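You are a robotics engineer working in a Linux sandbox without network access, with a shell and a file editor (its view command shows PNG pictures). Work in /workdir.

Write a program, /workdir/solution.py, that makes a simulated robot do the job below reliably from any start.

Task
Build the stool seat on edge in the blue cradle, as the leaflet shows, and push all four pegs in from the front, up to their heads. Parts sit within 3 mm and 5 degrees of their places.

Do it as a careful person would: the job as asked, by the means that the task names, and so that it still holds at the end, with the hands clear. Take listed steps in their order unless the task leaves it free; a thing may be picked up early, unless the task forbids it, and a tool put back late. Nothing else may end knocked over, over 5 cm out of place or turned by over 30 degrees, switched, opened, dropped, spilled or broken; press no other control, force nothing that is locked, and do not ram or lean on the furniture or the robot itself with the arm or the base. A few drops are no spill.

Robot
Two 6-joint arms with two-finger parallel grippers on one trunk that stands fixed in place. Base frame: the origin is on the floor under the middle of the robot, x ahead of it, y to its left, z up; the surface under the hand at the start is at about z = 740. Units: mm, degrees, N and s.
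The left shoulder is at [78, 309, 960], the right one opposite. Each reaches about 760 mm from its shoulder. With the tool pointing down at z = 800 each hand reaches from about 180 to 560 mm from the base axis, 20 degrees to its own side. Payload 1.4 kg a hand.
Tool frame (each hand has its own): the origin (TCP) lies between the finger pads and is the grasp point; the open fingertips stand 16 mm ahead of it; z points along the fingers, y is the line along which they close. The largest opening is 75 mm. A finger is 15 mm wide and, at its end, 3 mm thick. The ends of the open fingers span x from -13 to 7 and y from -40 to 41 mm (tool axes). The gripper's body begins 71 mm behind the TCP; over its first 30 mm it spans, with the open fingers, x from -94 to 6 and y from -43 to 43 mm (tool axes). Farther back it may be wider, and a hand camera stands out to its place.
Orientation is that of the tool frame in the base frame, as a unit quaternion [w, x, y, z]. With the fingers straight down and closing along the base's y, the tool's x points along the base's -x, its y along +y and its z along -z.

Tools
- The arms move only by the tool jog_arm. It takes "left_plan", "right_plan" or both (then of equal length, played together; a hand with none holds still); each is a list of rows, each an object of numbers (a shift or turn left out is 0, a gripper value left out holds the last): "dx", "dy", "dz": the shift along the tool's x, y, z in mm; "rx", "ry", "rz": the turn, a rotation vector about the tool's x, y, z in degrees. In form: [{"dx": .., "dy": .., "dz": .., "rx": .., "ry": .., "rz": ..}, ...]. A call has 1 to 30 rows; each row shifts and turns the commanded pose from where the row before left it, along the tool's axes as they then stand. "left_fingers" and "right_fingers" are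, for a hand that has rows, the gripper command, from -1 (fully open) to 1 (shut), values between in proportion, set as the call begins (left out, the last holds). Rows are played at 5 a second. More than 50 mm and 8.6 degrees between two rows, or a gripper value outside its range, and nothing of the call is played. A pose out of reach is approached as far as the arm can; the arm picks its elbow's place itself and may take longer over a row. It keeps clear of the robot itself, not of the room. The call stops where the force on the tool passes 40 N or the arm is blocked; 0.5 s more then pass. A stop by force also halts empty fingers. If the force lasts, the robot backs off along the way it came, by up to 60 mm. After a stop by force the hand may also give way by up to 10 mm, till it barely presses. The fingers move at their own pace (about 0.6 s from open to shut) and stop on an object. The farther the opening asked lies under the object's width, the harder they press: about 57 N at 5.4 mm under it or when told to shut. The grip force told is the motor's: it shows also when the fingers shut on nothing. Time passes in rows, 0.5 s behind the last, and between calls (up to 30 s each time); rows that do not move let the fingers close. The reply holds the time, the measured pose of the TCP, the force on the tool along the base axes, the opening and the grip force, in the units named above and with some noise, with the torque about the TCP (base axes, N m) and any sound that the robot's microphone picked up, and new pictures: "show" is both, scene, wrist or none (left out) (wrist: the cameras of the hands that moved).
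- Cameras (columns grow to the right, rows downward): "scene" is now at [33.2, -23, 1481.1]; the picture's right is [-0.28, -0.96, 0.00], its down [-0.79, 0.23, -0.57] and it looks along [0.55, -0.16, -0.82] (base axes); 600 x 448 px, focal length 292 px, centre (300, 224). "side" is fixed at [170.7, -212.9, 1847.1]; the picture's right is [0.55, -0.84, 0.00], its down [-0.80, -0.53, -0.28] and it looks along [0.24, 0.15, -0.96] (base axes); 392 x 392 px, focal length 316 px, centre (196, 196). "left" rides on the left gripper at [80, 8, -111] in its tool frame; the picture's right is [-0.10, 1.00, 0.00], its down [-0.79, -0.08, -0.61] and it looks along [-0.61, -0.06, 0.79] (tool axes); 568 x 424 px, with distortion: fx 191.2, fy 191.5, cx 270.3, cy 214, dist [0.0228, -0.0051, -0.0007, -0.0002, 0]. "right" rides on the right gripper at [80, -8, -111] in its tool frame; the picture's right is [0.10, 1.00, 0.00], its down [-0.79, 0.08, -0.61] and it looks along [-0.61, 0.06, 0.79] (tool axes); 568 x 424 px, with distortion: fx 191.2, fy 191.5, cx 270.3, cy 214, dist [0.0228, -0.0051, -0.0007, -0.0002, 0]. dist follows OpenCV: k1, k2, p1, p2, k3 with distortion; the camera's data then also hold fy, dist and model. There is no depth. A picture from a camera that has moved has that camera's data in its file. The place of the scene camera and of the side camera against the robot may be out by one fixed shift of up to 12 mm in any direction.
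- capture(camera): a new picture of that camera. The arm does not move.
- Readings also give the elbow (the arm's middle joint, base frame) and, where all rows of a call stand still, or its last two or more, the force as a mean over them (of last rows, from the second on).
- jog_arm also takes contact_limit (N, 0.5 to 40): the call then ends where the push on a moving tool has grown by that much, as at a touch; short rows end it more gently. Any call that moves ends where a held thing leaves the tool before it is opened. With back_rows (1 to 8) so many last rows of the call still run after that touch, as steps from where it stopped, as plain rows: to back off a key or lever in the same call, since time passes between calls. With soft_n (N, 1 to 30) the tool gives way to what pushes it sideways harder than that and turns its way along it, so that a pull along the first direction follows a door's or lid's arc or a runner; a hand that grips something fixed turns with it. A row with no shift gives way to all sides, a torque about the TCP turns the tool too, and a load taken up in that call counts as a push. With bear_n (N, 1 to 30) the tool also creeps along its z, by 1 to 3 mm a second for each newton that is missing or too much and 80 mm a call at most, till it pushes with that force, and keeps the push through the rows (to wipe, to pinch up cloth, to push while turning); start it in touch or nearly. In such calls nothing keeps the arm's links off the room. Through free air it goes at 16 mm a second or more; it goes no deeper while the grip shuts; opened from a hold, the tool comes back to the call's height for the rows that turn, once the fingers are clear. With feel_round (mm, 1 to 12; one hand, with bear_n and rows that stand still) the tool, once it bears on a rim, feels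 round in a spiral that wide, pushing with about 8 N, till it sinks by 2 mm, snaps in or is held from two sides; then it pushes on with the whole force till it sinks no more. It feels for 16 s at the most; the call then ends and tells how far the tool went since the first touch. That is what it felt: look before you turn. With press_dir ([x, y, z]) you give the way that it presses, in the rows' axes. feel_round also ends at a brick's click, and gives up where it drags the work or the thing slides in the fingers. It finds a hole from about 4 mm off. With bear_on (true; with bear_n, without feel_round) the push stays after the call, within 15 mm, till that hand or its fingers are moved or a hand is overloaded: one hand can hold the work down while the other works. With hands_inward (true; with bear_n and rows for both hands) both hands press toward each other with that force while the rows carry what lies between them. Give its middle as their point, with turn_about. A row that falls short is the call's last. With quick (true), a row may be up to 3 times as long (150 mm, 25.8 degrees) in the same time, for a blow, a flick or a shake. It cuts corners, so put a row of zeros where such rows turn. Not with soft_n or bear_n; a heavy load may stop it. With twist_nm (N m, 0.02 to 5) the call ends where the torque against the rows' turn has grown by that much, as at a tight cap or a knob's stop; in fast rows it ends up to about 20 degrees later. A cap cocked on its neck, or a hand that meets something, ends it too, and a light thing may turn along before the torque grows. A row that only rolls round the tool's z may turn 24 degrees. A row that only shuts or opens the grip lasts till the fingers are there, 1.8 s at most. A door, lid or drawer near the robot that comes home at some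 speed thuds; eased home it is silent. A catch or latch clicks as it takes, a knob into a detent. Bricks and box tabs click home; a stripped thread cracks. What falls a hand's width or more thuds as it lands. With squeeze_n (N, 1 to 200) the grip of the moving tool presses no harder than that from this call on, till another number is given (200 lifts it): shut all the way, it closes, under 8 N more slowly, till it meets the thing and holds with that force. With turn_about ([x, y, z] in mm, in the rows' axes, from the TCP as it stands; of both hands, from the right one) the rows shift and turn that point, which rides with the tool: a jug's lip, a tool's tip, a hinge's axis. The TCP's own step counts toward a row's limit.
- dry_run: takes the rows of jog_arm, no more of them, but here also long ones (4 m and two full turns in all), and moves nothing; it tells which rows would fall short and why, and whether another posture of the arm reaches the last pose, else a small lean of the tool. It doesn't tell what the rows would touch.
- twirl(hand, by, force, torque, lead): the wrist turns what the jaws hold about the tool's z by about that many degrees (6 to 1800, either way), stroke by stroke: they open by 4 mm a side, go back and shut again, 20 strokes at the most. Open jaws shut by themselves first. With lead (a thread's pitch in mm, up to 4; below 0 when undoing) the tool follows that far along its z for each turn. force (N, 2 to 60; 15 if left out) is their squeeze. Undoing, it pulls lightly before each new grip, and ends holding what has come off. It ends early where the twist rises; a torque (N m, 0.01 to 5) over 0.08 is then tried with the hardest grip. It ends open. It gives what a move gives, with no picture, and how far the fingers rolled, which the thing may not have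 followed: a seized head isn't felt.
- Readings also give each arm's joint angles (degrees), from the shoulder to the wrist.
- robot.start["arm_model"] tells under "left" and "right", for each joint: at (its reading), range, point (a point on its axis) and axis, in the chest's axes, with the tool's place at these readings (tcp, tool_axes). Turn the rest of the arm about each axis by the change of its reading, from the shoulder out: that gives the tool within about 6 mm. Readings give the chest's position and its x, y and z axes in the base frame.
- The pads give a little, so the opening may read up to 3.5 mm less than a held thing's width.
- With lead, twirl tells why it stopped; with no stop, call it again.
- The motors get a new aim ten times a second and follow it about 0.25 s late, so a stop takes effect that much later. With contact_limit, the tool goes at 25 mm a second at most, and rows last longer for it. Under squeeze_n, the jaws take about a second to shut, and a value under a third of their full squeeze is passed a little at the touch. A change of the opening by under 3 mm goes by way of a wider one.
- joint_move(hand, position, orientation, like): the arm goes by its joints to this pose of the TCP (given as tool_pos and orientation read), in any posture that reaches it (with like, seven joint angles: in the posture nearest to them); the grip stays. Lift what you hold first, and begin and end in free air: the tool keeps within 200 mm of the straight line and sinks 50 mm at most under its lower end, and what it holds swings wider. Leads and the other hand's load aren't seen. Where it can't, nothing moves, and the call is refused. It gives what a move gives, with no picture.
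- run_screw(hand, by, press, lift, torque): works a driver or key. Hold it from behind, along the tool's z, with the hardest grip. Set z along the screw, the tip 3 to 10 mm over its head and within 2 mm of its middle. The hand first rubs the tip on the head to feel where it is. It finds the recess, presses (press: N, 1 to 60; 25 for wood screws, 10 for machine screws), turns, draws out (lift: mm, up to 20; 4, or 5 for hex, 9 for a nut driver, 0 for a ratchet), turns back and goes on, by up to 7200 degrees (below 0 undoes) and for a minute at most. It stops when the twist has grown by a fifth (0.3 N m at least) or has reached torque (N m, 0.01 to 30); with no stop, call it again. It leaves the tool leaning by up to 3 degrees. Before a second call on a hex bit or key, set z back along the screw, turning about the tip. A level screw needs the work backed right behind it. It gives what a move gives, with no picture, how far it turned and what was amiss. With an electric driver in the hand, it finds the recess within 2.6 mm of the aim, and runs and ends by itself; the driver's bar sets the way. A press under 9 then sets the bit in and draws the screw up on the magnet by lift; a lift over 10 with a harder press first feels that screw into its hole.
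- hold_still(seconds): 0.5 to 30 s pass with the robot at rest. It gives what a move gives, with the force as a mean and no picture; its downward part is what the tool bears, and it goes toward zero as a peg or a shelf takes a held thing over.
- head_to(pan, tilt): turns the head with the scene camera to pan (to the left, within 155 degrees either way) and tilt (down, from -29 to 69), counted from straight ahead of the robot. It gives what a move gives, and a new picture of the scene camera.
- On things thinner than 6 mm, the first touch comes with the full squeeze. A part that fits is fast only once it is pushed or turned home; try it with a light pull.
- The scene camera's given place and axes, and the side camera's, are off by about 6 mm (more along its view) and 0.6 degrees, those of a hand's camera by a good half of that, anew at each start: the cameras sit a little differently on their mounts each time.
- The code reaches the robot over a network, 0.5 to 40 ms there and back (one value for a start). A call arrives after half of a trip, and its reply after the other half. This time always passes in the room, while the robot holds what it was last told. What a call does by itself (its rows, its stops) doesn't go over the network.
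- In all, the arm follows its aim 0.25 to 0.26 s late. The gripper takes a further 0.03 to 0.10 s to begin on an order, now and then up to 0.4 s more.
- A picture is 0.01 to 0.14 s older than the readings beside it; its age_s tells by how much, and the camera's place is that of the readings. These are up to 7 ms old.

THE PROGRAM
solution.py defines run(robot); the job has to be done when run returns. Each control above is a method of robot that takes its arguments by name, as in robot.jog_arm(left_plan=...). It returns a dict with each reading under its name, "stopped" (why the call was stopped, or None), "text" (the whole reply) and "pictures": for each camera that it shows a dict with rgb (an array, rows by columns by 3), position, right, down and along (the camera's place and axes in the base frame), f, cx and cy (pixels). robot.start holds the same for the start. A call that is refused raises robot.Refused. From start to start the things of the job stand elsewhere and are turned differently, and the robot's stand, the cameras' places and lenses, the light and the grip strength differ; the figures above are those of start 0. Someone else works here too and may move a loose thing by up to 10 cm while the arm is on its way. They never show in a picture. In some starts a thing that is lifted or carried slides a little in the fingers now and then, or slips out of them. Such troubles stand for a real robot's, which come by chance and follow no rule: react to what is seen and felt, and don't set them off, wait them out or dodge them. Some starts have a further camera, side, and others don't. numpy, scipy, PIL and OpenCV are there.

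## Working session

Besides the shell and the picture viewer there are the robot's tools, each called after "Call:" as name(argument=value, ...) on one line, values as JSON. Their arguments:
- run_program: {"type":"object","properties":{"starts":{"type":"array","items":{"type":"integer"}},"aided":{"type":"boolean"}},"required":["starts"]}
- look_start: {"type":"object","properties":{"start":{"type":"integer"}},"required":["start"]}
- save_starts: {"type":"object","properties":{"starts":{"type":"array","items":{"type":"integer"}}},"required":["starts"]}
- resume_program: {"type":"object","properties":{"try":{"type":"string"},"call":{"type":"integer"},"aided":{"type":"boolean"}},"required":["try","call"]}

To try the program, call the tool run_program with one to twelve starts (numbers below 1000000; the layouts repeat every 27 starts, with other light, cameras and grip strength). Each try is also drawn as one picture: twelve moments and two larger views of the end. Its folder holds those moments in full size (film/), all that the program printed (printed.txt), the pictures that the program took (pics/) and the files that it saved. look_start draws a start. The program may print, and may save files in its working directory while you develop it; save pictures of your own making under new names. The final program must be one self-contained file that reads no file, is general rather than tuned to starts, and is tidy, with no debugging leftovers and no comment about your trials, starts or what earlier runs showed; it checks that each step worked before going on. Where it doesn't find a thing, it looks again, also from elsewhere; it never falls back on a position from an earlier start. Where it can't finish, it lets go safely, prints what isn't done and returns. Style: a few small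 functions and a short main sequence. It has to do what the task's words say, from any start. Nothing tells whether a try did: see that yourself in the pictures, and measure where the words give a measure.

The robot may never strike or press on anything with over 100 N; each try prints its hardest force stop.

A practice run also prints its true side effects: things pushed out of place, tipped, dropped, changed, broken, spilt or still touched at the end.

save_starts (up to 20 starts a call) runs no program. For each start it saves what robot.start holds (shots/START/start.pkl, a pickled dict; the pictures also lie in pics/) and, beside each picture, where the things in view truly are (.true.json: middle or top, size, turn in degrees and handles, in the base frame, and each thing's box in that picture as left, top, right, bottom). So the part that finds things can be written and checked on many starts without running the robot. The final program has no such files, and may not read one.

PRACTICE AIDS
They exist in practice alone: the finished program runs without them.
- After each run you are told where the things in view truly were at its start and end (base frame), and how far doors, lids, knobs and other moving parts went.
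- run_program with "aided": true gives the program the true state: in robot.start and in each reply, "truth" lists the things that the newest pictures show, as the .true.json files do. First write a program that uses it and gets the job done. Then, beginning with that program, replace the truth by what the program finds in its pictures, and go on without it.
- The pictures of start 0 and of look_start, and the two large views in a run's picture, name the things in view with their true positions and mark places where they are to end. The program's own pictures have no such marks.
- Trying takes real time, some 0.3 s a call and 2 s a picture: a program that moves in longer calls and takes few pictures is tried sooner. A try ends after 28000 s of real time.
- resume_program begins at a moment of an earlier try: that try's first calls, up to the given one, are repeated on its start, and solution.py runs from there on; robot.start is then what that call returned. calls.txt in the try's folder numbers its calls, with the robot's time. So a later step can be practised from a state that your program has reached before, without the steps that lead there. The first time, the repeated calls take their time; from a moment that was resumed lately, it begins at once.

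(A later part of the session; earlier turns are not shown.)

```bash
cd /workdir; cat src/d_arm.py src/e_bench.py
```

```text
# ---------------------------------------------------------------- the arms

OPEN, EMPTY = 75, 2.5  # the widest opening, and one that is narrower than any part
DRAG = np.array([.47, 1.4, 1.08, 1.3, 1.05, .87])  # how far each joint trails its aim, to begin with
SPRINGS = np.array([40, 40, 40, 5, 5, 5])  # the joints' stiffness in N m per radian
UNSURE = .6  # the share of a surprise that is put down to the motors' aim, while that is poorly known
RUN_UP = .8  # a joint stops repeatably only after this much travel in one direction
RUN_INS = 18, 12, 7  # and the tool only after a run; the longest one within reach is taken

# An arm's errors: per joint an offset, a backlash, a sag and a passing error; a shift of its base;
# a twist of its tool.
OFFSET, BACKLASH, SAG, PASSING, BASE, TOOL = (slice(a, b) for a, b in
                                              ((0, 6), (6, 12), (12, 18), (18, 24), (24, 27), (27, 33)))
ERROR_SIZES = np.r_[[1.5, 2, 2, 2.5, 2, 3], [.25] * 6, [.7] * 6, [.1, .12, .12, .25, .25, .25], [8] * 3, [1] * 3, [.4] * 3]


def finger_points():
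    points = []
    for z in (16, 11, 5, -2, -10, -20, -31, -43, -55, -68):
        x0, x1, thick = (np.interp(-z, -FINGER_SECTIONS[:, 0], column) for column in FINGER_SECTIONS.T[1:])
        points += [(x, y, z) for x in np.linspace(x0, x1, int((x1 - x0) / 11) + 2) for y in (0, thick)]
    return np.array(points)


# The hand as balls (x, y, z, radius): palm, motor and the camera's rod.
FINGER_POINTS = finger_points()
HAND_BALLS = np.array([(x, y, -86, 18) for x in (-80, -56, -32, -8) for y in (-30, -10, 10, 30)]
                      + [(-44, 0, -120, 35), (-44, 0, -155, 33), (10, 0, -130, 14), (35, 0, -130, 14),
                         (60, 0, -125, 14)])


def hand_bodies(T, width):
    return [(PALM, T), *((finger, T @ shift(y=s * width / 2)) for s, finger in zip(SIDES, FINGERS))]


def with_radius(points, radius):
    return np.c_[points, np.full(len(points), radius)]


def eased(path):
    """The path without its first point, and slowing down at its end."""
    path = list(path)
    for k in range(2):
        if np.abs(path[-1] - path[-2]).max() > .6:
            path.insert(-1, .3 * path[-2] + .7 * path[-1])
    return path[1:]


class Arm:
    """One arm. Joint angles q and poses are true ones, as far as its errors have been learned."""

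    def __init__(self, robot, name):
        self.robot, self.name = robot, name
        start, model = robot.start, robot.start['arm_model'][name]
        chest = pose(start['chest position'], Rotation.from_matrix(np.transpose(start['chest axes'])).as_matrix())
        self.used = np.diff(model['range'])[:, 0] > 0
        self.zero, self.limits, pivots, axes = (np.array(model[key])[self.used] for key in ('at', 'range', 'point', 'axis'))
        self.pivots, self.axes = apply(chest, pivots), axes @ chest[:3, :3].T / norm(axes, axis=1)[:, None]
        self.screws = np.zeros((6, 4, 4))
        self.screws[:, :3, :3] = np.cross(np.eye(3), self.axes[:, None])
        self.screws[:, :3, 3] = np.cross(self.pivots, self.axes)
        self.rest = chest @ pose(model['tcp'], Rotation.from_matrix(np.transpose(model['tool_axes'])).as_matrix())
        self.errors, self.cov = np.zeros(len(ERROR_SIZES)), np.diag(ERROR_SIZES ** 2)
        self.side, self.bias, self.drag = np.zeros(6), np.zeros(6), DRAG.copy()
        self.read(start)
        self.aim, self.unsure = self.reading.copy(), UNSURE
        self.mount = inv(self.chain(self.reading)[0]) @ View(start['pictures'][name]).T
        self.held, self.grip, self.grip_cov = None, EYE, None  # the part in the hand, and its pose in the tool's axes
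        self.way_out = None  # the shift that takes the hand clear of what it works on

    def chain(self, q):
        """The tool's pose, the joints' pivots, and the tool's twist (own axes) per degree of each joint."""
        angles = np.radians(q - self.zero)[:, None, None]
        turns = EYE + np.sin(angles) * self.screws + (1 - np.cos(angles)) * (self.screws @ self.screws)
        links = np.array(list(itertools.accumulate(turns, np.matmul)))
        T = links[-1] @ self.rest
        pivots = (links[:, :3, :3] @ self.pivots[..., None])[..., 0] + links[:, :3, 3]
        axes = (links[:, :3, :3] @ self.axes[..., None])[..., 0] @ T[:3, :3]
        return T, pivots, np.hstack([np.radians(np.cross(axes, (T[:3, 3] - pivots) @ T[:3, :3])), axes]).T

    def invert(self, goal, q):
        """The joint angles nearest to q for that pose of the bare chain, and by how much they miss it."""
        scale = np.array([1, 1, 1, 3, 3, 3])
        for _ in range(25):
            T, _, J = self.chain(q)
            step = inv(T) @ goal
            miss = np.r_[step[:3, 3], np.degrees(cv2.Rodrigues(step[:3, :3])[0][:, 0])] * scale
            J = J * scale[:, None]
            change = solve(J.T @ J + .01 * np.eye(6), J.T @ miss)
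            before, q = q, np.clip(q + change / max(1, np.abs(change).max() / 25), *self.limits.T)
            if np.abs(q - before).max() < 1e-3:
                break
        return q, norm(miss)

    def read(self, reply):
        w, *xyz = reply[self.name + '_orientation']
        T = pose(reply[self.name + '_tool_pos'], Rotation.from_quat([*xyz, w]).as_matrix())
        rounded = np.array(reply[self.name + '_joint angles'])[self.used]
        rough, _, J = self.chain(rounded)
        self.reading = rounded + solve(J.T @ J + 10 * np.eye(6), J.T @ untwist(inv(rough) @ T))
        self.width = reply[self.name + '_width']

    def burden(self, q):
        """A measure of the hand's weight on each joint."""
        T, _, J = self.chain(q)
        return T[2, :3] @ (J[:3] + np.radians(np.cross(J[3:].T, [-40, 0, -90])).T) / 5

    def error_terms(self, q):
        """The matrix that turns the error parameters into errors of the joint angles."""
        return np.hstack([np.eye(6), np.diag(self.side), np.diag(self.burden(q)), np.eye(6), np.zeros((6, 9))])

    def lead(self, q):
        """How far the motors must aim beyond where the joints are to stop; the shoulder drags more under a load."""
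        burden = self.burden(q)
        return self.side * self.drag * np.r_[1, .2 + .64 * abs(burden[1]), np.ones(4)] + .14 * burden + self.bias

    @property
    def q(self):
        return self.reading + self.error_terms(self.reading) @ self.errors

    def place(self, q):
        return shift(*self.errors[BASE]) @ self.chain(q)[0] @ twist(self.errors[TOOL])

    @property
    def T(self):
        return self.place(self.q)

    def reach(self, T, near=None):
        """The joint angles for a pose of the tool, or None where it is out of reach."""
        goal = shift(*-self.errors[BASE]) @ T @ inv(twist(self.errors[TOOL]))
        if near is None:
            wrist, rest = (apply(P, (-44, 0, -170)) - self.pivots[0] for P in (goal, self.rest))
            swing = np.degrees(np.arctan2(wrist[1], wrist[0]) - np.arctan2(rest[1], rest[0]))
            near = np.r_[self.zero[0] + swing * self.axes[0, 2], 20, 80, 20, 90, 0]
        q, miss = self.invert(goal, near)
        return q if miss < .3 and self.leeway(q) > 0 else None

    def leeway(self, q):
        """How far the joints are from their ends, from a stretched elbow and from a wrist right over the shoulder."""
        reading, radius = q - self.errors[OFFSET], norm((self.chain(q)[1][3] - self.pivots[0])[:2])
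        return min(*reading - self.limits[:, 0] - 2.5, *self.limits[:, 1] - reading - 2.5, q[1] + 25, 2 * q[2] - 34, radius / 4 - 25)

    def sensitivity(self):
        """The tool's twist per unit of each error parameter."""
        T, _, J = self.chain(self.q)
        H = J @ self.error_terms(self.reading)
        H[:3, BASE], H[:, TOOL] = T[:3, :3].T, np.eye(6)
        return H

    def doubt(self):
        H = self.sensitivity()
        return H @ self.cov @ H.T

    def calibrate(self, fit):
        """Takes in a fit of fixed things that was made in the tool's frame with self.doubt()."""
        doubt = self.doubt()
        gain = self.cov @ self.sensitivity().T @ inv(doubt)
        self.errors += gain @ untwist(inv(twist(fit.twist)))
        self.cov -= gain @ (doubt - fit.cov) @ gain.T

    def forget(self, share):
        """Lets the passing errors fade by that share, and the offsets drift a little."""
        keep = np.ones(len(self.errors))
        keep[PASSING] = 1 - share
        self.errors *= keep
        self.cov = self.cov * keep * keep[:, None] + np.diag((1 - keep ** 2) * ERROR_SIZES ** 2)
        self.cov[OFFSET, OFFSET] += .02 * share ** 2 * np.eye(6)

    def hand_balls(self, width, T, fine=False):
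        """The hand at pose T as balls (x, y, z, radius)."""
        points = np.vstack([(FINGER_POINTS + (0, width / 2, 0)) * (1, s, 1) for s in SIDES])
        fingers = with_radius(points, 0) if fine else with_radius(points[::5], 6)
        balls = np.vstack([fingers, HAND_BALLS, [*self.mount[:3, 3] + (3, 0, -6), 20]])
        return np.c_[apply(T, balls[:, :3]), balls[:, 3]]

    def balls(self, q, width=None, load=True, fine=False):
        """The arm from the elbow on, its hand and its load as balls."""
        T, pivots = self.place(q), self.chain(q)[1] + self.errors[BASE]
        balls = [self.hand_balls(self.width if width is None else width, T, fine),
                 with_radius(np.vstack([np.linspace(pivots[2], pivots[3], 6), pivots[4]]), 48)]
        if load and self.held:
            balls.append(with_radius(apply(T @ self.grip, self.held.shape.points[::5 if fine else 20]), 0))
        return np.vstack(balls)

    def play(self, aims, **options):
        """Sends the motors through these joint aims."""
        path = [self.aim]
        for aim in np.clip(aims, *(self.limits + (.5, -.5)).T):
            step = untwist(inv(self.chain(path[-1])[0]) @ self.chain(aim)[0])
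            path += list(np.linspace(path[-1], aim, int(max(norm(step[:3]) / 45, norm(step[3:]) / 7.5)) + 2)[1:])
        for first in range(0, len(path) - 1, 30):
            piece = path[first:first + 31]
            steps = [untwist(inv(self.chain(a)[0]) @ self.chain(b)[0]) for a, b in zip(piece, piece[1:])]
            rows = [dict(zip(('dx', 'dy', 'dz', 'rx', 'ry', 'rz'), step.tolist())) for step in steps]
            reply = self.robot.jog_arm(**{self.name + '_plan': rows}, **options)
            self.read(reply)
            self.aim = piece[-1]
            short = any('out of reach' in key for key in reply)
            self.unsure = UNSURE if short or reply['stopped'] else self.unsure
            if reply['stopped'] or any('out of reach' in key for key in reply): log(reply['text'], self.aim, self.reading)  #dbg
            if reply['stopped'] or short and (np.abs(self.aim - self.reading) > DRAG + 3).any():
                self.aim, self.bias, self.side = self.reading.copy(), np.zeros(6), np.zeros(6)
                raise Setback(f"the {self.name} arm stopped: {reply['stopped'] or 'out of reach'}")
        if self.held and self.width < EMPTY:
            raise Setback(f'the {self.name} hand has lost its part')

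    def follow(self, path, free=True):
        """Moves through true joint angles, leading each joint by its drag. In free air that is learned."""
        aims, last, run = [], self.q, np.zeros(6)
        path = eased([last, *path])
        for q in path:
            side = np.where(np.abs(q - last) > .05, np.sign(q - last), self.side)
            run = np.where(side == self.side, run, 0) + np.abs(q - last)
            self.side, last = side, q
            aims.append(q - self.error_terms(q) @ self.errors + self.lead(q))
        travel = np.abs(path[-1] - self.q).max()
        self.play(aims + aims[-1:])
        jlog(self, path, run, free)  #dbg
        if free:
            surprise = (self.aim - self.reading - self.lead(path[-1])) * (run > .6)
            self.drag = np.clip(self.drag + .2 * surprise.clip(-1, 1) * self.side, .6 * DRAG, 1.4 * DRAG)
            if travel > 8:  # nothing was touched, so the motors' aim is not quite where it was thought to be
                self.aim, self.bias = self.aim - self.unsure * (surprise + self.bias), .25 * surprise.clip(-1, 1)
                self.unsure = max(.2, self.unsure / (1 + self.unsure))
            else:
                self.bias = np.clip(self.bias + .3 * surprise, -.6, .6)
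        self.forget(min(1, (.15 if free else .6) + travel / 20))

    def line(self, goal, step=12):
        """The joint path that takes the tool straight to the goal."""
        start, path = self.T, [self.q]
        change = untwist(inv(start) @ goal)
        count = int(max(norm(change[:3]) / step, norm(change[3:]) / 4)) + 1
        for k in range(count):
            path.append(self.reach(start @ twist(change * (k + 1) / count), path[-1]))
            if path[-1] is None:
                raise Setback(f'the {self.name} hand does not reach far enough')
        return path[1:]

    def leave(self):
        """Takes the hand clear of what it works on, as far as it reaches with the elbow still bent."""
        offset, self.way_out = self.way_out, None
        for share, bend in ((1, 35), (.8, 30), (.6, 0), (.4, 0)) if offset is not None else ():
            goal = shift(*share * offset) @ self.T
            q = self.reach(goal, self.q)
            if q is not None and q[2] > bend:
                return self.follow(self.line(goal, 4), free=False)

    def settle(self, goal, way, beyond=0):
        """Runs along the way to the goal, each joint with a run-up; and without a halt so far beyond, where it may touch."""
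        run = next((run for run in RUN_INS if self.reach(shift(*-run * way) @ goal, self.q) is not None), RUN_INS[-1])
        start = self.line(shift(*-run * way) @ goal)
        end = self.reach(goal, start[-1])
        if end is None:
            raise Setback(f'the {self.name} hand does not reach far enough')
        step = end - start[-1]
        side = np.where((np.abs(step) > .2) | (self.side == 0), np.copysign(1, step), self.side)
        run_up = np.linspace(end - side * np.maximum(np.abs(step), RUN_UP), end, 6)
        onward = np.linspace(end, end + step * (step * side > 0) * beyond / run, beyond // 3 + 1)[1:]
        self.follow([*start[:-1], run_up[0], *run_up, *onward], free=not beyond)

    def advance(self, goal):
        """Goes on to a goal close by, perhaps in contact, without turning a joint back by a mere trifle."""
        path = self.line(goal, 2.5)
        step = path[-1] - self.q
        self.follow(np.where((step * self.side < 0) & (np.abs(step) < .3), self.q, path), free=False)

    def shove(self, force, point):
        """Presses briefly with a force at a point, leading each joint as far as its spring needs for that."""
        J, force = self.chain(self.q)[2], force @ self.T[:3, :3]
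        torques = force @ np.degrees(J[:3]) + np.cross(apply(inv(self.T), point), force) @ J[3:]
        lead = np.degrees(torques / 1000 / SPRINGS)
        self.play([self.aim + share * lead for share in (.3, .6, 1, 1, .6, .3, 0, 0)])
        self.forget(.8)

    def relax(self):
        """Takes the strain out of the joints, so that the hand does not jump when it lets go."""
        self.side = np.zeros(6)
        self.play([self.reading + self.lead(self.q)] * 2)

    def fingers(self, width):
        self.play([self.aim] * 4, **{self.name + '_fingers': float(np.clip(1 - 2 * width / OPEN, -1, 1))})


# ---------------------------------------------------------------- the stool

class Joint:
    """Where a part goes in the cradle, what it goes into and which way, and its leading points.

    The stages tell how far the part has yet to go when these points enter, when it is caught by
    the joint, when the hand may let go of it, and when it counts as home.
    """

    def __init__(self, name, shape, place, hosts, axis, tips, stages):
        self.name, self.shape, self.T, self.hosts = name, shape, shift(*place), hosts
        self.axis, self.tips = np.array(axis, float), np.array(tips, float)
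        self.depth, self.caught, self.enough, self.home = stages


RAIL_TIPS = [(0, -PITCH - 15, -15), (0, PITCH + 15, -15)]
SLAT_TIPS = [(0, -15, -109), (0, 15, -109)]
BOTTOM = Joint('bottom rail', RAIL, (0, 0, 48.5), [], -UP, RAIL_TIPS, (27, 5, 2, 2))
SLATS = [Joint(f'{name} slat', SLAT, (0, y, 143.5), [BOTTOM], -UP, SLAT_TIPS, (29, 27.8, 14, 3))
         for name, y in (('left', PITCH), ('middle', 0), ('right', -PITCH))]
TOP = Joint('top rail', RAIL, (0, 0, 238.5), SLATS, -UP, RAIL_TIPS, (29, 27.8, 14, 2))
PEGS = [Joint(f'{name} peg of the {hosts[0].name}', PEG, hosts[0].T[:3, 3] + (-11.3, y, 0), hosts, (1, 0, 0),
              [(22.5, 0, 0)], (23.2, 15, 8, 1.8))
        for hosts in ([TOP, *SLATS], [BOTTOM]) for name, y in (('left', PITCH), ('right', -PITCH))]
JOINTS = [BOTTOM, *SLATS, TOP, *PEGS]


# ---------------------------------------------------------------- what stands on the bench

BOARD = 9  # the parts boards' height over the table
# Boxes behind the cradle: the foot and the top of the leaning leaflet, and the wall.
BACKDROP = [[(175, -230, 0), (900, 230, 110)], [(220, -230, 0), (900, 230, 290)], [(340, -2000, 0), (900, 2000, 2000)]]
# The robot's own body as boxes: pedestal, plate, the head's pole and the arms' feet.
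TRUNK = [[(-200, -205, 0), (158, 205, 808)], [(-200, -425, 808), (156, 425, 882)], [(-200, -90, 882), (55, 90, 1600)],
         [(0, 240, 882), (120, 360, 1000)], [(0, -360, 882), (120, -240, 1000)]]


class Part:
    """A thing with its pose T in the world, and the covariance of that pose along the world's axes."""

    def __init__(self, shape, T, cov=None):
        self.shape, self.T, self.cov = shape, T, cov


class Bench:
    """The robot and all that is known of its workplace."""

    def __init__(self, robot):
        self.robot = robot
        self.arms = [Arm(robot, name) for name in ('left', 'right')]
        self.cradle, self.loose, self.sockets = None, [], []
        self.built = {}  # for each joint that holds its part: how far that still has to go in
        self.surveyed, self.setbacks = False, 0
        self.sway = EYE  # how the work has moved in the cradle

    def other(self, arm):
        return self.arms[arm is self.arms[0]]

    def seat(self, joint):
        return self.sway @ self.cradle.T @ joint.T

    def way(self, joint):
        return self.seat(joint)[:3, :3] @ joint.axis

    def offset(self, joint, T):
        """How far a part at T still has to go in, and how far its leading points are off to the side."""
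        off = apply(inv(self.seat(joint)) @ T, joint.tips) - joint.tips
        togo = -off @ joint.axis
        return togo.max(), np.abs(off + togo[:, None] * joint.axis).max()

    def bodies(self, things):
        return [(thing.shape, self.seat(thing) if thing in JOINTS else thing.T) for thing in things]

    def standing(self, *but):
        """The bodies of all things that stand on the bench."""
        return self.bodies(thing for thing in [self.cradle, *self.built, *self.loose, *self.sockets] if thing not in but)

    def loads(self):
        return [(arm.held.shape, arm.T @ arm.grip) for arm in self.arms if arm.held]

    def needs(self, shape):
        return any(joint.shape is shape and joint not in self.built for joint in JOINTS)

    def missing(self, shape):
        """How many parts of a shape are not accounted for."""
        known = [*self.built, *self.loose, *(arm.held for arm in self.arms if arm.held)]
        return sum(joint.shape is shape for joint in JOINTS) - sum(thing.shape is shape for thing in known)

    def hands(self):
        return [body for arm in self.arms for body in hand_bodies(arm.T, arm.width)]

    def fit(self, view, things, frame, cov):
        """Fits some of the things, moved as one, to a view; from many starts if they may be far off."""
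        starts = [0, *RNG.normal(size=(min(80, int(np.trace(cov[:3, :3]) / 15)), 6))] if self.cradle in things else [0]
        bodies, others = self.bodies(things), self.standing(*things) + self.loads()
        fit = max((Fit(view, bodies, frame, cov, others, start=start) for start in starts), key=lambda fit: fit.quality)
        note(view, 'fixed' if self.cradle in things else 'near', fit, [(s, fit.move @ T) for s, T in self.bodies(things)], self.standing(*things) + self.loads())  #dbg
        return fit

    def view(self, arm, steady=True):
        """A new picture from a hand's camera. The arm is calibrated on the cradle, and on the work if that is steady."""
        reply = self.robot.jog_arm(**{arm.name + '_plan': [{}]}, show='wrist')
        arm.read(reply)
        view = View(reply['pictures'][arm.name])
        view.arm = arm  #dbg
        view.T, view.blockers = arm.T @ arm.mount, self.hands()
        fixed = [self.cradle, *(joint for joint, togo in self.built.items() if steady and togo <= joint.home)]
        fit = self.fit(view, fixed, arm.T, arm.doubt())
        if fit.weight > 40 and fit.quality > (.5 if arm.errors.any() else .73):
            arm.calibrate(fit)
        elif fit.weight > 500 and arm.errors.any():
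            self.check_cradle(view, fixed)
        view.T, view.blockers = arm.T @ arm.mount, self.hands()
        return view

    def check_cradle(self, view, fixed):
        """Where the cradle does not show as expected, looks whether it has been pushed or taken elsewhere."""
        fit = self.fit(view, fixed, self.cradle.T, spread(12, 12, 1.5, .3, .5, 4))
        x, y, _, _, _, yaw = fit.twist * (fit.quality > .55)
        if fit.quality < .4 or norm((x, y, 2.5 * yaw)) > 4:
            self.cradle.T = self.cradle.T @ shift(x, y) @ turn(z=yaw)
            for arm in self.arms:
                arm.cov[BASE, BASE] += 16 * np.eye(3)
            raise Setback('the cradle has been moved')

    def refit(self, view, part):
        """Updates a part's pose from a view, if it shows there about where it is expected."""
        others = self.standing(part) + self.loads()
        fit = PartFit(view, part.shape, part.T, shift(*part.T[:3, 3]), part.cov + spread(1, .4), others)
        note(view, 'part', fit, [(part.shape, fit.raw)], others)  #dbg
        if fit.found:
            part.T, part.cov = fit.T, fit.cov
        return fit.found


class Room:
    """The obstacles for one arm at one moment."""

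    def __init__(self, bench, arm, more=(), floor=BOARD, but=(), alone=False, slack=0):
        self.arm, self.cradle = arm, bench.cradle.T
        blocks = [(T, bounds) for shape, T in [*bench.standing(*but), *more] for bounds in shape.bounds]
        blocks += [(self.cradle, bounds) for bounds in [[(-2000, -2000, -500), (2000, 2000, floor)], *BACKDROP]]
        blocks += [(shift(*arm.errors[BASE]), bounds) for bounds in TRUNK]
        self.frames = np.array([inv(T @ shift(*np.mean(bounds, 0))) for T, bounds in blocks])
        self.halves = np.array([np.ptp(bounds, axis=0) / 2 - slack for _, bounds in blocks])
        other = bench.other(arm)
        self.balls = None if alone else other.balls(other.q, load=other.held not in but)

    def gap(self, balls):
        """The least distance of the balls from the things."""
        local = np.abs(self.frames[:, :3, :3] @ balls[:, :3].T + self.frames[:, :3, 3:]) - self.halves[..., None]
        return (norm(local.clip(0), axis=1) + local.max(1).clip(None, 0) - balls[:, 3]).min()

    def clearance(self, q, width=None, load=True):
        gap = self.gap(self.arm.balls(q, width, load, fine=True))
        if self.balls is None:
            return gap
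        balls = self.arm.balls(q, width, load)
        apart = norm(balls[:, None, :3] - self.balls[:, :3], axis=2) - balls[:, 3:] - self.balls[:, 3]
        return min(gap, apart.min() - 10)

    def steps(self, a, b, length):
        ends = [self.arm.place(q)[:3, 3] for q in (a, (a + b) / 2, b)]
        count = int(max(norm(np.diff(ends, axis=0), axis=1).sum() / length, np.abs(b - a).max() * 6 / length)) + 1
        return np.linspace(a, b, count + 1)[1:]

    def route(self, goal):
        """A free joint path to the goal, with a wide margin if there is room for that."""
        for margin in (25, 8):
            corners = self.detour(self.arm.q, goal, margin)
            if corners:
                return np.vstack([self.steps(a, b, 35) for a, b in zip(corners, corners[1:])])
        raise Setback(f'no free way for the {self.arm.name} hand')

    def detour(self, start, goal, margin):
        """The corners of a joint path that is tighter than the margin only near its ends, or None."""
        ends = [(self.arm.place(q)[:3, 3], self.clearance(q) - 2) for q in (start, goal)]

        def free(a, b):
            for q in RNG.permutation(self.steps(a, b, 18)):
                here = self.arm.place(q)[:3, 3]
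                if self.clearance(q) < min(margin, *(gap + margin / 125 * norm(here - end) for end, gap in ends)):
                    return False
            return True

        if free(start, goal):
            return [start, goal]
        trees = [[[start]], [[goal]]]
        for attempt in range(600):
            scatter = RNG.normal(size=6) * min(40, 8 + attempt / 4) - (0, 8, 0, 0, 0, 0)
            via = start + (goal - start) * RNG.random() + scatter
            if self.arm.leeway(via) < 0 or self.clearance(via) < margin:
                continue
            legs = [next((path + [via] for path in tree[:1] + sorted(tree[1:], key=lambda p: norm(p[-1] - via))[:2]
                          if free(path[-1], via)), None) for tree in trees]
            if all(legs):
                return legs[0] + legs[1][-2::-1]
            for tree, leg in zip(trees, legs):
                tree += [leg] if leg else []
        return None


def travel(bench, arm, goal):
    """Takes the tool to a pose, round all obstacles."""
    q = arm.reach(goal)
    if q is None:
        raise Setback(f'the {arm.name} hand does not reach far enough')
    arm.follow(Room(bench, arm).route(q))
```

```bash
cd /workdir; cat src/i_joining.py; cat src/b_shapes.py; cat tmp/l7.py; cat tmp/plan.py
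```

```text
# ---------------------------------------------------------------- putting in

SEARCH = 1.6 * np.array([(0, 0), (0, 0), (1, 0), (-1, 0), (0, 1), (0, -1)])  # where to try, beside an opening as it is seen


def watch(bench, joint, arm):
    """Takes a hand's camera to where it sees the joint well. Tells whether there is such a place."""
    seat, room = bench.seat(joint), Room(bench, arm)
    room.balls = np.vstack([room.balls + np.r_[ahead * bench.way(joint), 5] for ahead in (0, 28, 56)])  # the other's stroke
    points = np.vstack([joint.tips - back * joint.axis for back in (joint.depth + 1, 40, 60)])
    if joint.shape is RAIL:
        sight = (1, 0, .33 if joint is TOP else -.6)
        return look_at(bench, room, apply(seat, points - (13, 0, 0)), seat[:3, :3] @ sight, 190)
    side = np.sign(apply(inv(seat), arm.pivots[0])[1])
    return look_at(bench, room, apply(seat, points), seat[:3, :3] @ (.5, -side, -.4), 160)


def view_work(bench, joint, arm):
    """A new view from a hand's camera, and how the parts that a joint goes into have swayed, if they show."""
    bench.sway = EYE
    view = bench.view(arm, steady=TOP not in joint.hosts)
    A = adjoint(inv(arm.T) @ bench.seat(BOTTOM))
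    play = spread(.7, .7, .2, .1, 2.5 if TOP in joint.hosts else 1 if joint is TOP else .5, .3)
    fit = bench.fit(view, joint.hosts or [bench.cradle], arm.T, arm.doubt() + A @ play @ A.T)
    return view, fit.move if fit.found else None


def observe(bench, joint, arm, eyes):
    """Looks at the held part and the work. Gives how far it has to go, how far it is off, and the work's lean."""
    looks = [(eye, *view_work(bench, joint, eye)) for eye in eyes]
    sways, seen = [sway for _, _, sway in looks if sway is not None], False
    if not sways:
        raise Setback('the work is not to be seen in its place')
    bench.sway = sways[0]
    for eye, view, sway in looks:
        if eye is arm:
            seen |= track_load(bench, arm, view)
        elif sway is not None:
            view.T = bench.sway @ inv(sway) @ view.T
            seen |= track_load(bench, arm, view, arm.doubt() + (spread(1.2, .6) if arm in eyes else spread(4, 1)))
        log('    ', eye.name[0], untwist(inv(bench.seat(joint)) @ arm.T @ arm.grip).round(1), np.round(bench.offset(joint, arm.T @ arm.grip), 1), 'sway', None if sway is None else untwist(inv(bench.cradle.T @ joint.T) @ sway @ bench.cradle.T @ joint.T).round(1)[[0, 1, 2, 4]])  #dbg
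    if not seen:
        raise Setback('the part is not to be seen in the hand')
    return *bench.offset(joint, arm.T @ arm.grip), norm(untwist(sways[-1])[3:])


def short_of(bench, joint, arm, togo, offset=0):
    """The pose of the tool that leaves its part so far short of the seat, and by the offset beside it."""
    return bench.seat(joint) @ shift(*offset - togo * joint.axis) @ inv(arm.grip)


def line_up(bench, joint, arm, eyes):
    """Brings the held part to rest right before its opening, where arm and grip are measured anew."""
    for attempt in range(5):
        arm.settle(short_of(bench, joint, arm, joint.depth + 7), bench.way(joint))
        if observe(bench, joint, arm, eyes)[1] < 2 + attempt / 2:
            return
    raise Setback('the part cannot be lined up')


def push_in(bench, joint, arm, eyes, offset):
    """Runs the held part into its opening and pushes it on, step by step. Gives how far it then has to go."""
    togo, stalls, force = joint.depth - 1.5, 0, 0 if TOP in joint.hosts else 1.5 if joint in PEGS else 2.5
    arm.settle(short_of(bench, joint, arm, joint.depth + 3, offset), bench.way(joint), beyond=10)
    for _ in range(12):
        before, (togo, aside, lean) = togo, observe(bench, joint, arm, eyes)
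        stalls = stalls + 1 if before - togo < 1.5 else 0
        log('  push', round(togo, 1), stalls, 'aside', round(aside, 1), offset, truth_near(bench, joint))  #dbg
        entered = togo < joint.depth - (3.5 if joint in PEGS else 1.2)
        astray = stalls > 0 and togo > joint.caught and aside > 2.2 + norm(offset)
        missed = togo > joint.depth + 1.5 or stalls > 1 and not entered or astray
        stuck = stalls > (0 if togo < joint.caught - 4 else 3) or lean > 3.5
        if togo < joint.enough or missed or stuck:
            break
        arm.advance(short_of(bench, joint, arm, max(togo - 8, joint.enough - 4), offset))
        if stalls and force and entered:
            arm.shove(min(stalls, 2) * force * bench.way(joint), apply(arm.T @ arm.grip, joint.tips.mean(0)))
    return togo


def gauge(bench, joint, eye):
    """Measures how far the part in a joint has yet to go. Tells whether it shows there."""
    view, sway = view_work(bench, joint, eye)
    if sway is None:
        return False
    bench.sway, along = sway, np.r_[joint.axis, 0, 0, 0]
    play, others = spread(.35, .3 + 60 / joint.shape.size) + 25 * np.outer(along, along), bench.standing(joint)
    poses = [bench.seat(joint) @ shift(*-togo * joint.axis) for togo in (0, max(bench.built[joint], 8))]
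    fit = max((PartFit(view, joint.shape, T, T @ shift(*.6 * joint.tips.mean(0)), play, others) for T in poses),
              key=lambda fit: fit.quality)
    note(view, 'gauge', fit, [(joint.shape, fit.raw)], others)  #dbg
    if fit.found and along @ fit.cov @ along < 2.5:
        bench.built[joint] = bench.offset(joint, fit.T)[0]
    log('  gauge', eye.name, round(bench.offset(joint, fit.T)[0], 1), 'sd', np.sqrt(along @ fit.cov @ along).round(2), untwist(inv(bench.seat(joint)) @ fit.T).round(1), truth_near(bench, joint))  #dbg
    bench.sway = EYE
    return fit.found


def insert(bench, joint):
    """Fetches a part, lines it up, pushes it into the joint and lets go."""
    arm = fetch(bench, joint)
    other = bench.other(arm)
    park(bench, other)
    travel(bench, arm, short_of(bench, joint, arm, joint.depth + STANDBY))
    eyes = [arm]
    if joint is not BOTTOM and watch(bench, joint, other):
        eyes = [other] if joint is TOP else [arm, other]
    arm.way_out = -35 * bench.way(joint)
    observe(bench, joint, arm, eyes)
    for offset in SEARCH @ np.eye(3)[joint.axis == 0]:
        line_up(bench, joint, arm, eyes)
        togo = push_in(bench, joint, arm, eyes, offset)
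        if togo < joint.caught:
            bench.built[joint] = max(togo, 2 * joint.home)
            let_go(arm, -60 * arm.T[:3, 2] if joint in SLATS else -50 * bench.way(joint))
            if joint not in PEGS:  # these are always pressed home
                gauge(bench, joint, eyes[-1])
            return
    raise Setback('the part did not go in')


def prodding(bench, joint):
    """The arm and the tool's pose that set the shut fingertips on the part's back, when it is home."""
    back = {PEG: (-22.5, 0, 0), SLAT: (0, 0, 109), RAIL: (0, RNG.choice(SIDES) * PITCH / 2, 15)}[joint.shape]
    spot, corner = bench.seat(joint) @ shift(*back), shift(12 if joint.shape is PEG else -7, 0, -16)
    poses = [(abs(heading) / 20 + abs(lean - 55) / 10, spot @ turn(z=heading) @ leaning(0, 0, lean) @ corner)
             for heading in (0, -20, 20) for lean in (55, 48, 62)]
    rooms = [Room(bench, arm, floor=0, but=[joint], alone=True) for arm in bench.arms]
    best = least((cost + strain(room, T, [-45 * bench.way(joint)], 0) + norm((room.arm.T - T)[:3, 3]) / 200, room.arm, T)
                 for room in rooms for cost, T in poses)
    if not best:
        raise Setback('no hand reaches the part')
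    return best[1:]


def look_again(bench, joint, arm):
    """Gauges a joint from other places. A part that doesn't show there counts as out of it if it is found elsewhere."""
    eye = bench.other(arm)
    if any(watch(bench, joint, eye) and gauge(bench, joint, eye) for _ in range(2)) or gauge(bench, joint, arm):
        return True
    togo = bench.built.pop(joint)
    with contextlib.suppress(Setback):
        survey(bench)
    if bench.missing(joint.shape):
        bench.built[joint] = togo
    return False


def press_home(bench, joint):
    """Presses a part that stands proud home with the fingertips, while the other hand watches."""
    arm, T = prodding(bench, joint)
    eye, way, beyond = bench.other(arm), bench.way(joint), 8
    park(bench, eye)
    arm.fingers(0)
    travel(bench, arm, shift(*-(bench.built[joint] + 25) * way) @ T)
    sway = view_work(bench, joint, arm)[1]
    T = T if sway is None else sway @ T
    eye = eye if watch(bench, joint, eye) else arm
    gauge(bench, joint, eye)
    gaps = [bench.built[joint]]
    for _ in range(6):
        arm.way_out = -(25 + beyond) * way
        arm.settle(shift(*-(gaps[-1] + 4) * way) @ T, way, beyond=int(gaps[-1] + 4 + beyond))
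        arm.leave()
        if not (gauge(bench, joint, eye) or look_again(bench, joint, arm)):
            raise Setback('the part is not to be seen in its joint')
        gaps.append(bench.built[joint])
        if gaps[-1] <= joint.home >= min(gaps[:-1]):  # it takes two looks to trust that
            return
        beyond = min(beyond + min(gaps) + 2, 22)
    if bench.built[joint] > joint.home:
        raise Setback('the part does not go home')


# ---------------------------------------------------------------- the job

PATIENCE = 20  # setbacks


def back_off(bench):
    """After a setback: notes what the hands still hold and takes them clear."""
    bench.sway, bench.surveyed = EYE, False
    for arm in bench.arms:
        with contextlib.suppress(Setback):
            if arm.held:
                arm.fingers(0)
        if arm.width < EMPTY:
            arm.held = None
        with contextlib.suppress(Setback):
            if not arm.held and arm.way_out is not None:
                arm.fingers(arm.width + 20)
            arm.leave()


def unfinished(bench):
    return [joint for joint in JOINTS if bench.built.get(joint, np.inf) > joint.home]


def build(bench):
    """Works through the joints in their order, and goes on after setbacks."""
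    while unfinished(bench) and bench.setbacks < PATIENCE:
        joint = unfinished(bench)[0]
        try:
            if not bench.cradle:
                survey(bench)
            log('##', joint.name, bench.built.get(joint))  #dbg
            snap(bench)  #dbg
            (press_home if joint in bench.built else insert)(bench, joint)
            print(short(joint), f'{bench.built[joint]:.1f}', end='; ')  #dbg
        except (Setback, bench.robot.Refused) as why:
            print(f'{joint.name}: {why}')
            log('!!', traceback.format_exc()[-900:])  #dbg
            bench.setbacks += 1
            back_off(bench)


def finish(bench):
    """Lays down what is still held, takes the hands clear and tells what isn't done."""
    for arm in bench.arms * 3:
        with contextlib.suppress(Setback, bench.robot.Refused):
            if arm.held:
                lay_down(bench, arm, dict.fromkeys(bench.arms, {}))
    for arm in bench.arms:
        with contextlib.suppress(Setback, bench.robot.Refused):
            if arm.held:
                let_go(arm, 50 * UP)
            park(bench, arm)
    left = ', '.join(joint.name for joint in unfinished(bench))
    print(f'Not done: {left}.' if left else 'The seat is built and all four pegs are home.')


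def run(robot):
    bench = Bench(robot)
    for arm in bench.arms:
        fit_mount(arm, robot.start['pictures'][arm.name])
    build(bench)
    finish(bench)


# ---------------------------------------------------------------- models of the things

class Shape:
    """Convex solids and flat marks, with points sampled along their edges."""

    def __init__(self, solids, marks=(), spacing=2.5):
        solids = [np.array(corners, float) for corners in solids]
        self.bounds = [(v.min(0), v.max(0)) for v in solids]
        self.hulls, edges = [], []
        for v in solids:
            planes = ConvexHull(v).equations
            planes = planes[np.unique(planes.round(4) + 0., axis=0, return_index=True)[1]]
            on = np.abs(v @ planes[:, :3].T + planes[:, 3]) < 1e-3
            self.hulls.append(planes)
            edges += [(v[i], v[j], planes[on[i] & on[j]]) for i in range(len(v)) for j in range(i)
                      if (on[i] & on[j]).sum() == 2]
        for line, normal in marks:
            line, plane = np.array(line, float), np.r_[normal, -np.dot(normal, line[0])]
            edges += [(a, b, np.array([plane, plane])) for a, b in zip(line, line[1:])]
        samples = [(a + (b - a) * (k + .5) / n, (b - a) / n, faces, number)
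                   for number, (a, b, faces) in enumerate(edges)
                   for n in [int(norm(b - a) / spacing)] for k in range(n)]
        self.points, self.steps, self.faces, self.edge = map(np.array, zip(*samples))
        self.size = norm(self.points, axis=1).max()
        bend = (self.faces[:, 0, :3] * self.faces[:, 1, :3]).sum(1)
        self.blunt = (bend > .5) & (bend < .9999)

    @property
    def core(self):
        """Some points well inside the main solid."""
        low, high = self.bounds[0]
        return (low + high) / 2 + (high - low) * np.array(list(itertools.product((-.3, .3), (-.4, -.15, .15, .4), (-.3, .3))))

    def holds(self, points):
        return np.any([(points @ planes[:, :3].T + planes[:, 3] < 0).all(1) for planes in self.hulls], 0)

    def hides(self, eye, points):
        """Which of the points the solids hide from the eye."""
        result = np.zeros(len(points), bool)
        for planes in self.hulls:
            rate = (points - eye) @ planes[:, :3].T + 1e-9
            t = -(planes[:, :3] @ eye + planes[:, 3] + .3) / rate
            result |= np.where(rate < 0, t, 0).max(1) < np.where(rate > 0, t, 1).min(1).clip(None, 1)
        return result


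def opening(axis, level, centre, half):
    """The rim of a rectangular hole in the face that lies at that level along the axis."""
    rim = np.array([(-1, -1), (1, -1), (1, 1), (-1, 1), (-1, -1)]) * half + centre
    return np.insert(rim.astype(float), axis, level, axis=1), np.sign(level) * np.eye(3)[axis]


def tapered(axis, *sections):
    """The corners of a bar along the axis; a section is its level and two half widths."""
    return [np.insert(np.array([a * u, b * v], float), axis, level)
            for level, u, v in sections for a in SIDES for b in SIDES]


def cradle_solids():
    solids = [box(-70.3, 66.8, -140, 140, 3.4, 20.1), box(-23.8, 28.3, -135, 135, 20.1, 33.2)]
    for s in SIDES:
        solids.append([(x, s * y, z) for y in (40.4, 110.8) for x, z in
                       ((12.9, 33.2), (23.2, 33.2), (23.2, 60), (15.9, 60), (12.9, 57))])
        solids.append([(x, s * y, z) for x in (-19.6, 19.8) for y, z in
                       ((116.2, 33.2), (133.6, 33.2), (133.6, 50), (120.3, 50), (116.2, 47))])
        solids.append([(x, s * y, z) for y in (98.4, 114.7) for x, z in
                       ((-13, 33.2), (-23.1, 33.2), (-23.1, 41), (-15.1, 41), (-13, 39))])
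    return solids


# In the cradle's axes: x from the front to the back, y along the rails, z up.
PITCH = 72
CRADLE = Shape(cradle_solids(), spacing=3)
RAIL = Shape([box(-12, 12, -115, 115, -15, 15)],
             [opening(2, 15 * s, (0, y), (4.25, 15.25)) for s in SIDES for y in (-PITCH, 0, PITCH)]
             + [opening(0, 12 * s, (y, 0), (3.4, 3.4)) for s in SIDES for y in (-PITCH, PITCH)], 2)
SLAT_SOLIDS = [box(-6.8, 6.8, -26.8, 26.8, -79.5, 79.5),
               *(tapered(2, (79.5 * s, 4, 15), (106 * s, 4, 15), (109 * s, 2.25, 13.25)) for s in SIDES)]
SLAT_HOLES = [opening(0, 4 * s, (0, z), (3.65, 3.65)) for s in SIDES for z in (-95, 95)]
SOCKET_SOLID = box(-21, 21, -32, 32, -110, -81)
SLAT, SOCKET = Shape(SLAT_SOLIDS, SLAT_HOLES, 1.5), Shape([SOCKET_SOLID])
STORED_SLAT = Shape([*SLAT_SOLIDS[::2], SOCKET_SOLID], SLAT_HOLES[1::2])
PEG = Shape([box(-22.5, -.7, -6.55, 6.55, -6.55, 6.55), tapered(0, (-.7, 3, 3), (19.5, 3, 3), (22.5, 1.5, 1.5))],
            spacing=1)
FLIPS = [EYE, turn(x=180), turn(y=180), turn(z=180)]
SYMMETRIES = {RAIL: FLIPS, SLAT: FLIPS, PEG: [turn(x=a) for a in (0, 90, 180, 270)]}

# In the tool's axes; a finger's y counts from its pad.
FINGER_OUTLINE = np.array([(-62, 3.7, -40), (-6.5, -.5, 14), (6.9, .2, 16), (4, 5.1, 13),
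                           (4, 6.35, -2), (3, 13.2, -18), (2, 25.8, -45)])
FINGER_SECTIONS = np.array([(16, -12, 7, 3), (-2, -26, 6, 6.5), (-45, -66, 3, 26), (-68, -86, 2, 31)])
FINGERS = [Shape([[(x, s * y, z) for z, x0, x1, thick in FINGER_SECTIONS for x in (x0, x1) for y in (0, thick)]],
                 spacing=20) for s in SIDES]
PALM = Shape([box(-94, 6, -45, 45, -101, -62), box(-76, -12, -32, 32, -170, -101)], spacing=20)
from sn import *
b=fake(3)
for a in b.arms: a.reading=PARKED.astype(float)
b.built[BOTTOM]=0
S=[p for p in b.loose if p.shape is SLAT]
for lean,up in ((0,170),(15,165),(25,160),(35,152),(45,142),(55,125),(63,84),(68,86),(74,98),(80,110),(85,125)):
    g=Grasp(leaning(4,up-109,lean),54,0);out=[]
    for a in b.arms:
        pl=[placings(b,j,a,[g]).get(g,(-1,))[0] for j in SLATS];pk=[]
        keep=b.loose
        for k,p in enumerate(S):
            b.loose=[x for x in keep if x not in S[:k]];pk.append(picks(b,p,a,[g]).get(g,(-1,))[0])
        b.loose=keep
        out.append(f'{a.name} place {np.round(pl,1)} pick {np.round(pk,1)}')
    print(lean,up,*out)
    a=b.arms[1];j=SLATS[2];room=Room(b,a,more=[(SLAT,b.seat(j))],floor=0,alone=True)
    print('     R',*[why(room,shift(z=u)@b.seat(j)@g.T,60) for u in (0,54)],sep=' | ')
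    a=b.arms[0];room=Room(b,a,more=[(SLAT,b.seat(j))],floor=0,alone=True)
    print('     L',*[why(room,shift(z=u)@b.seat(j)@g.T,60) for u in (0,54)],sep=' | ')
import sys,time;sys.path[:0]=['/workdir/dev','/workdir/tmp']
import lib
from fake import *
lib.log=lambda *a:None
def job(s):
    b=fake(s);out=[];pr=[];t=time.time()
    for a in b.arms: a.reading=PARKED.astype(float)
    for j in JOINTS:
        fit={a:costs(placings(b,j,a,GRASPS[j.shape])) for a in b.arms};txt=''.join(a.name[0].upper() for a in b.arms if fit[a])+':'
        try: a,p,g,T=best_pick(b,j.shape,fit)
        except Setback: out.append(txt+'NOPICK');b.built[j]=0;continue
        c=picks(b,p,a,[g])[g][0];b.loose.remove(p);txt+=a.name[0]+f'{c:.0f}'
        for k in range(3):
            h=Grasp(g.T@twist(RNG.normal(size=6)*[1.5,0,1.5,0,1.5,0]),g.width,0);pl=placings(b,j,a,[h],4)
            e=pl[h][0] if pl else np.inf
            plan=e>AWKWARD and meeting(b,j.shape,a,{h:0},takings(j.shape,a,b.other(a),fit))
            if pl and not(plan and plan[0]<e+1): txt+=f'+{pl[h][0]:.0f}';break
            if not plan: txt+='LAY';break
            a=b.other(a);g=plan[2];txt+=f'>{plan[0]:.0f}'
        else: txt+='LOOP'
        out.append(txt);b.built[j]=0
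        try: pr.append(prodding(b,j)[0].name[0])
        except Setback: pr.append('-')
    return f'{s} {time.time()-t:.0f}s '+' '.join(out)+' '+''.join(pr)
if __name__=='__main__':
    from multiprocessing import Pool
    for r in Pool(2).imap(job,list(map(int,sys.argv[1:])) or range(27)): print(r,flush=True)
```

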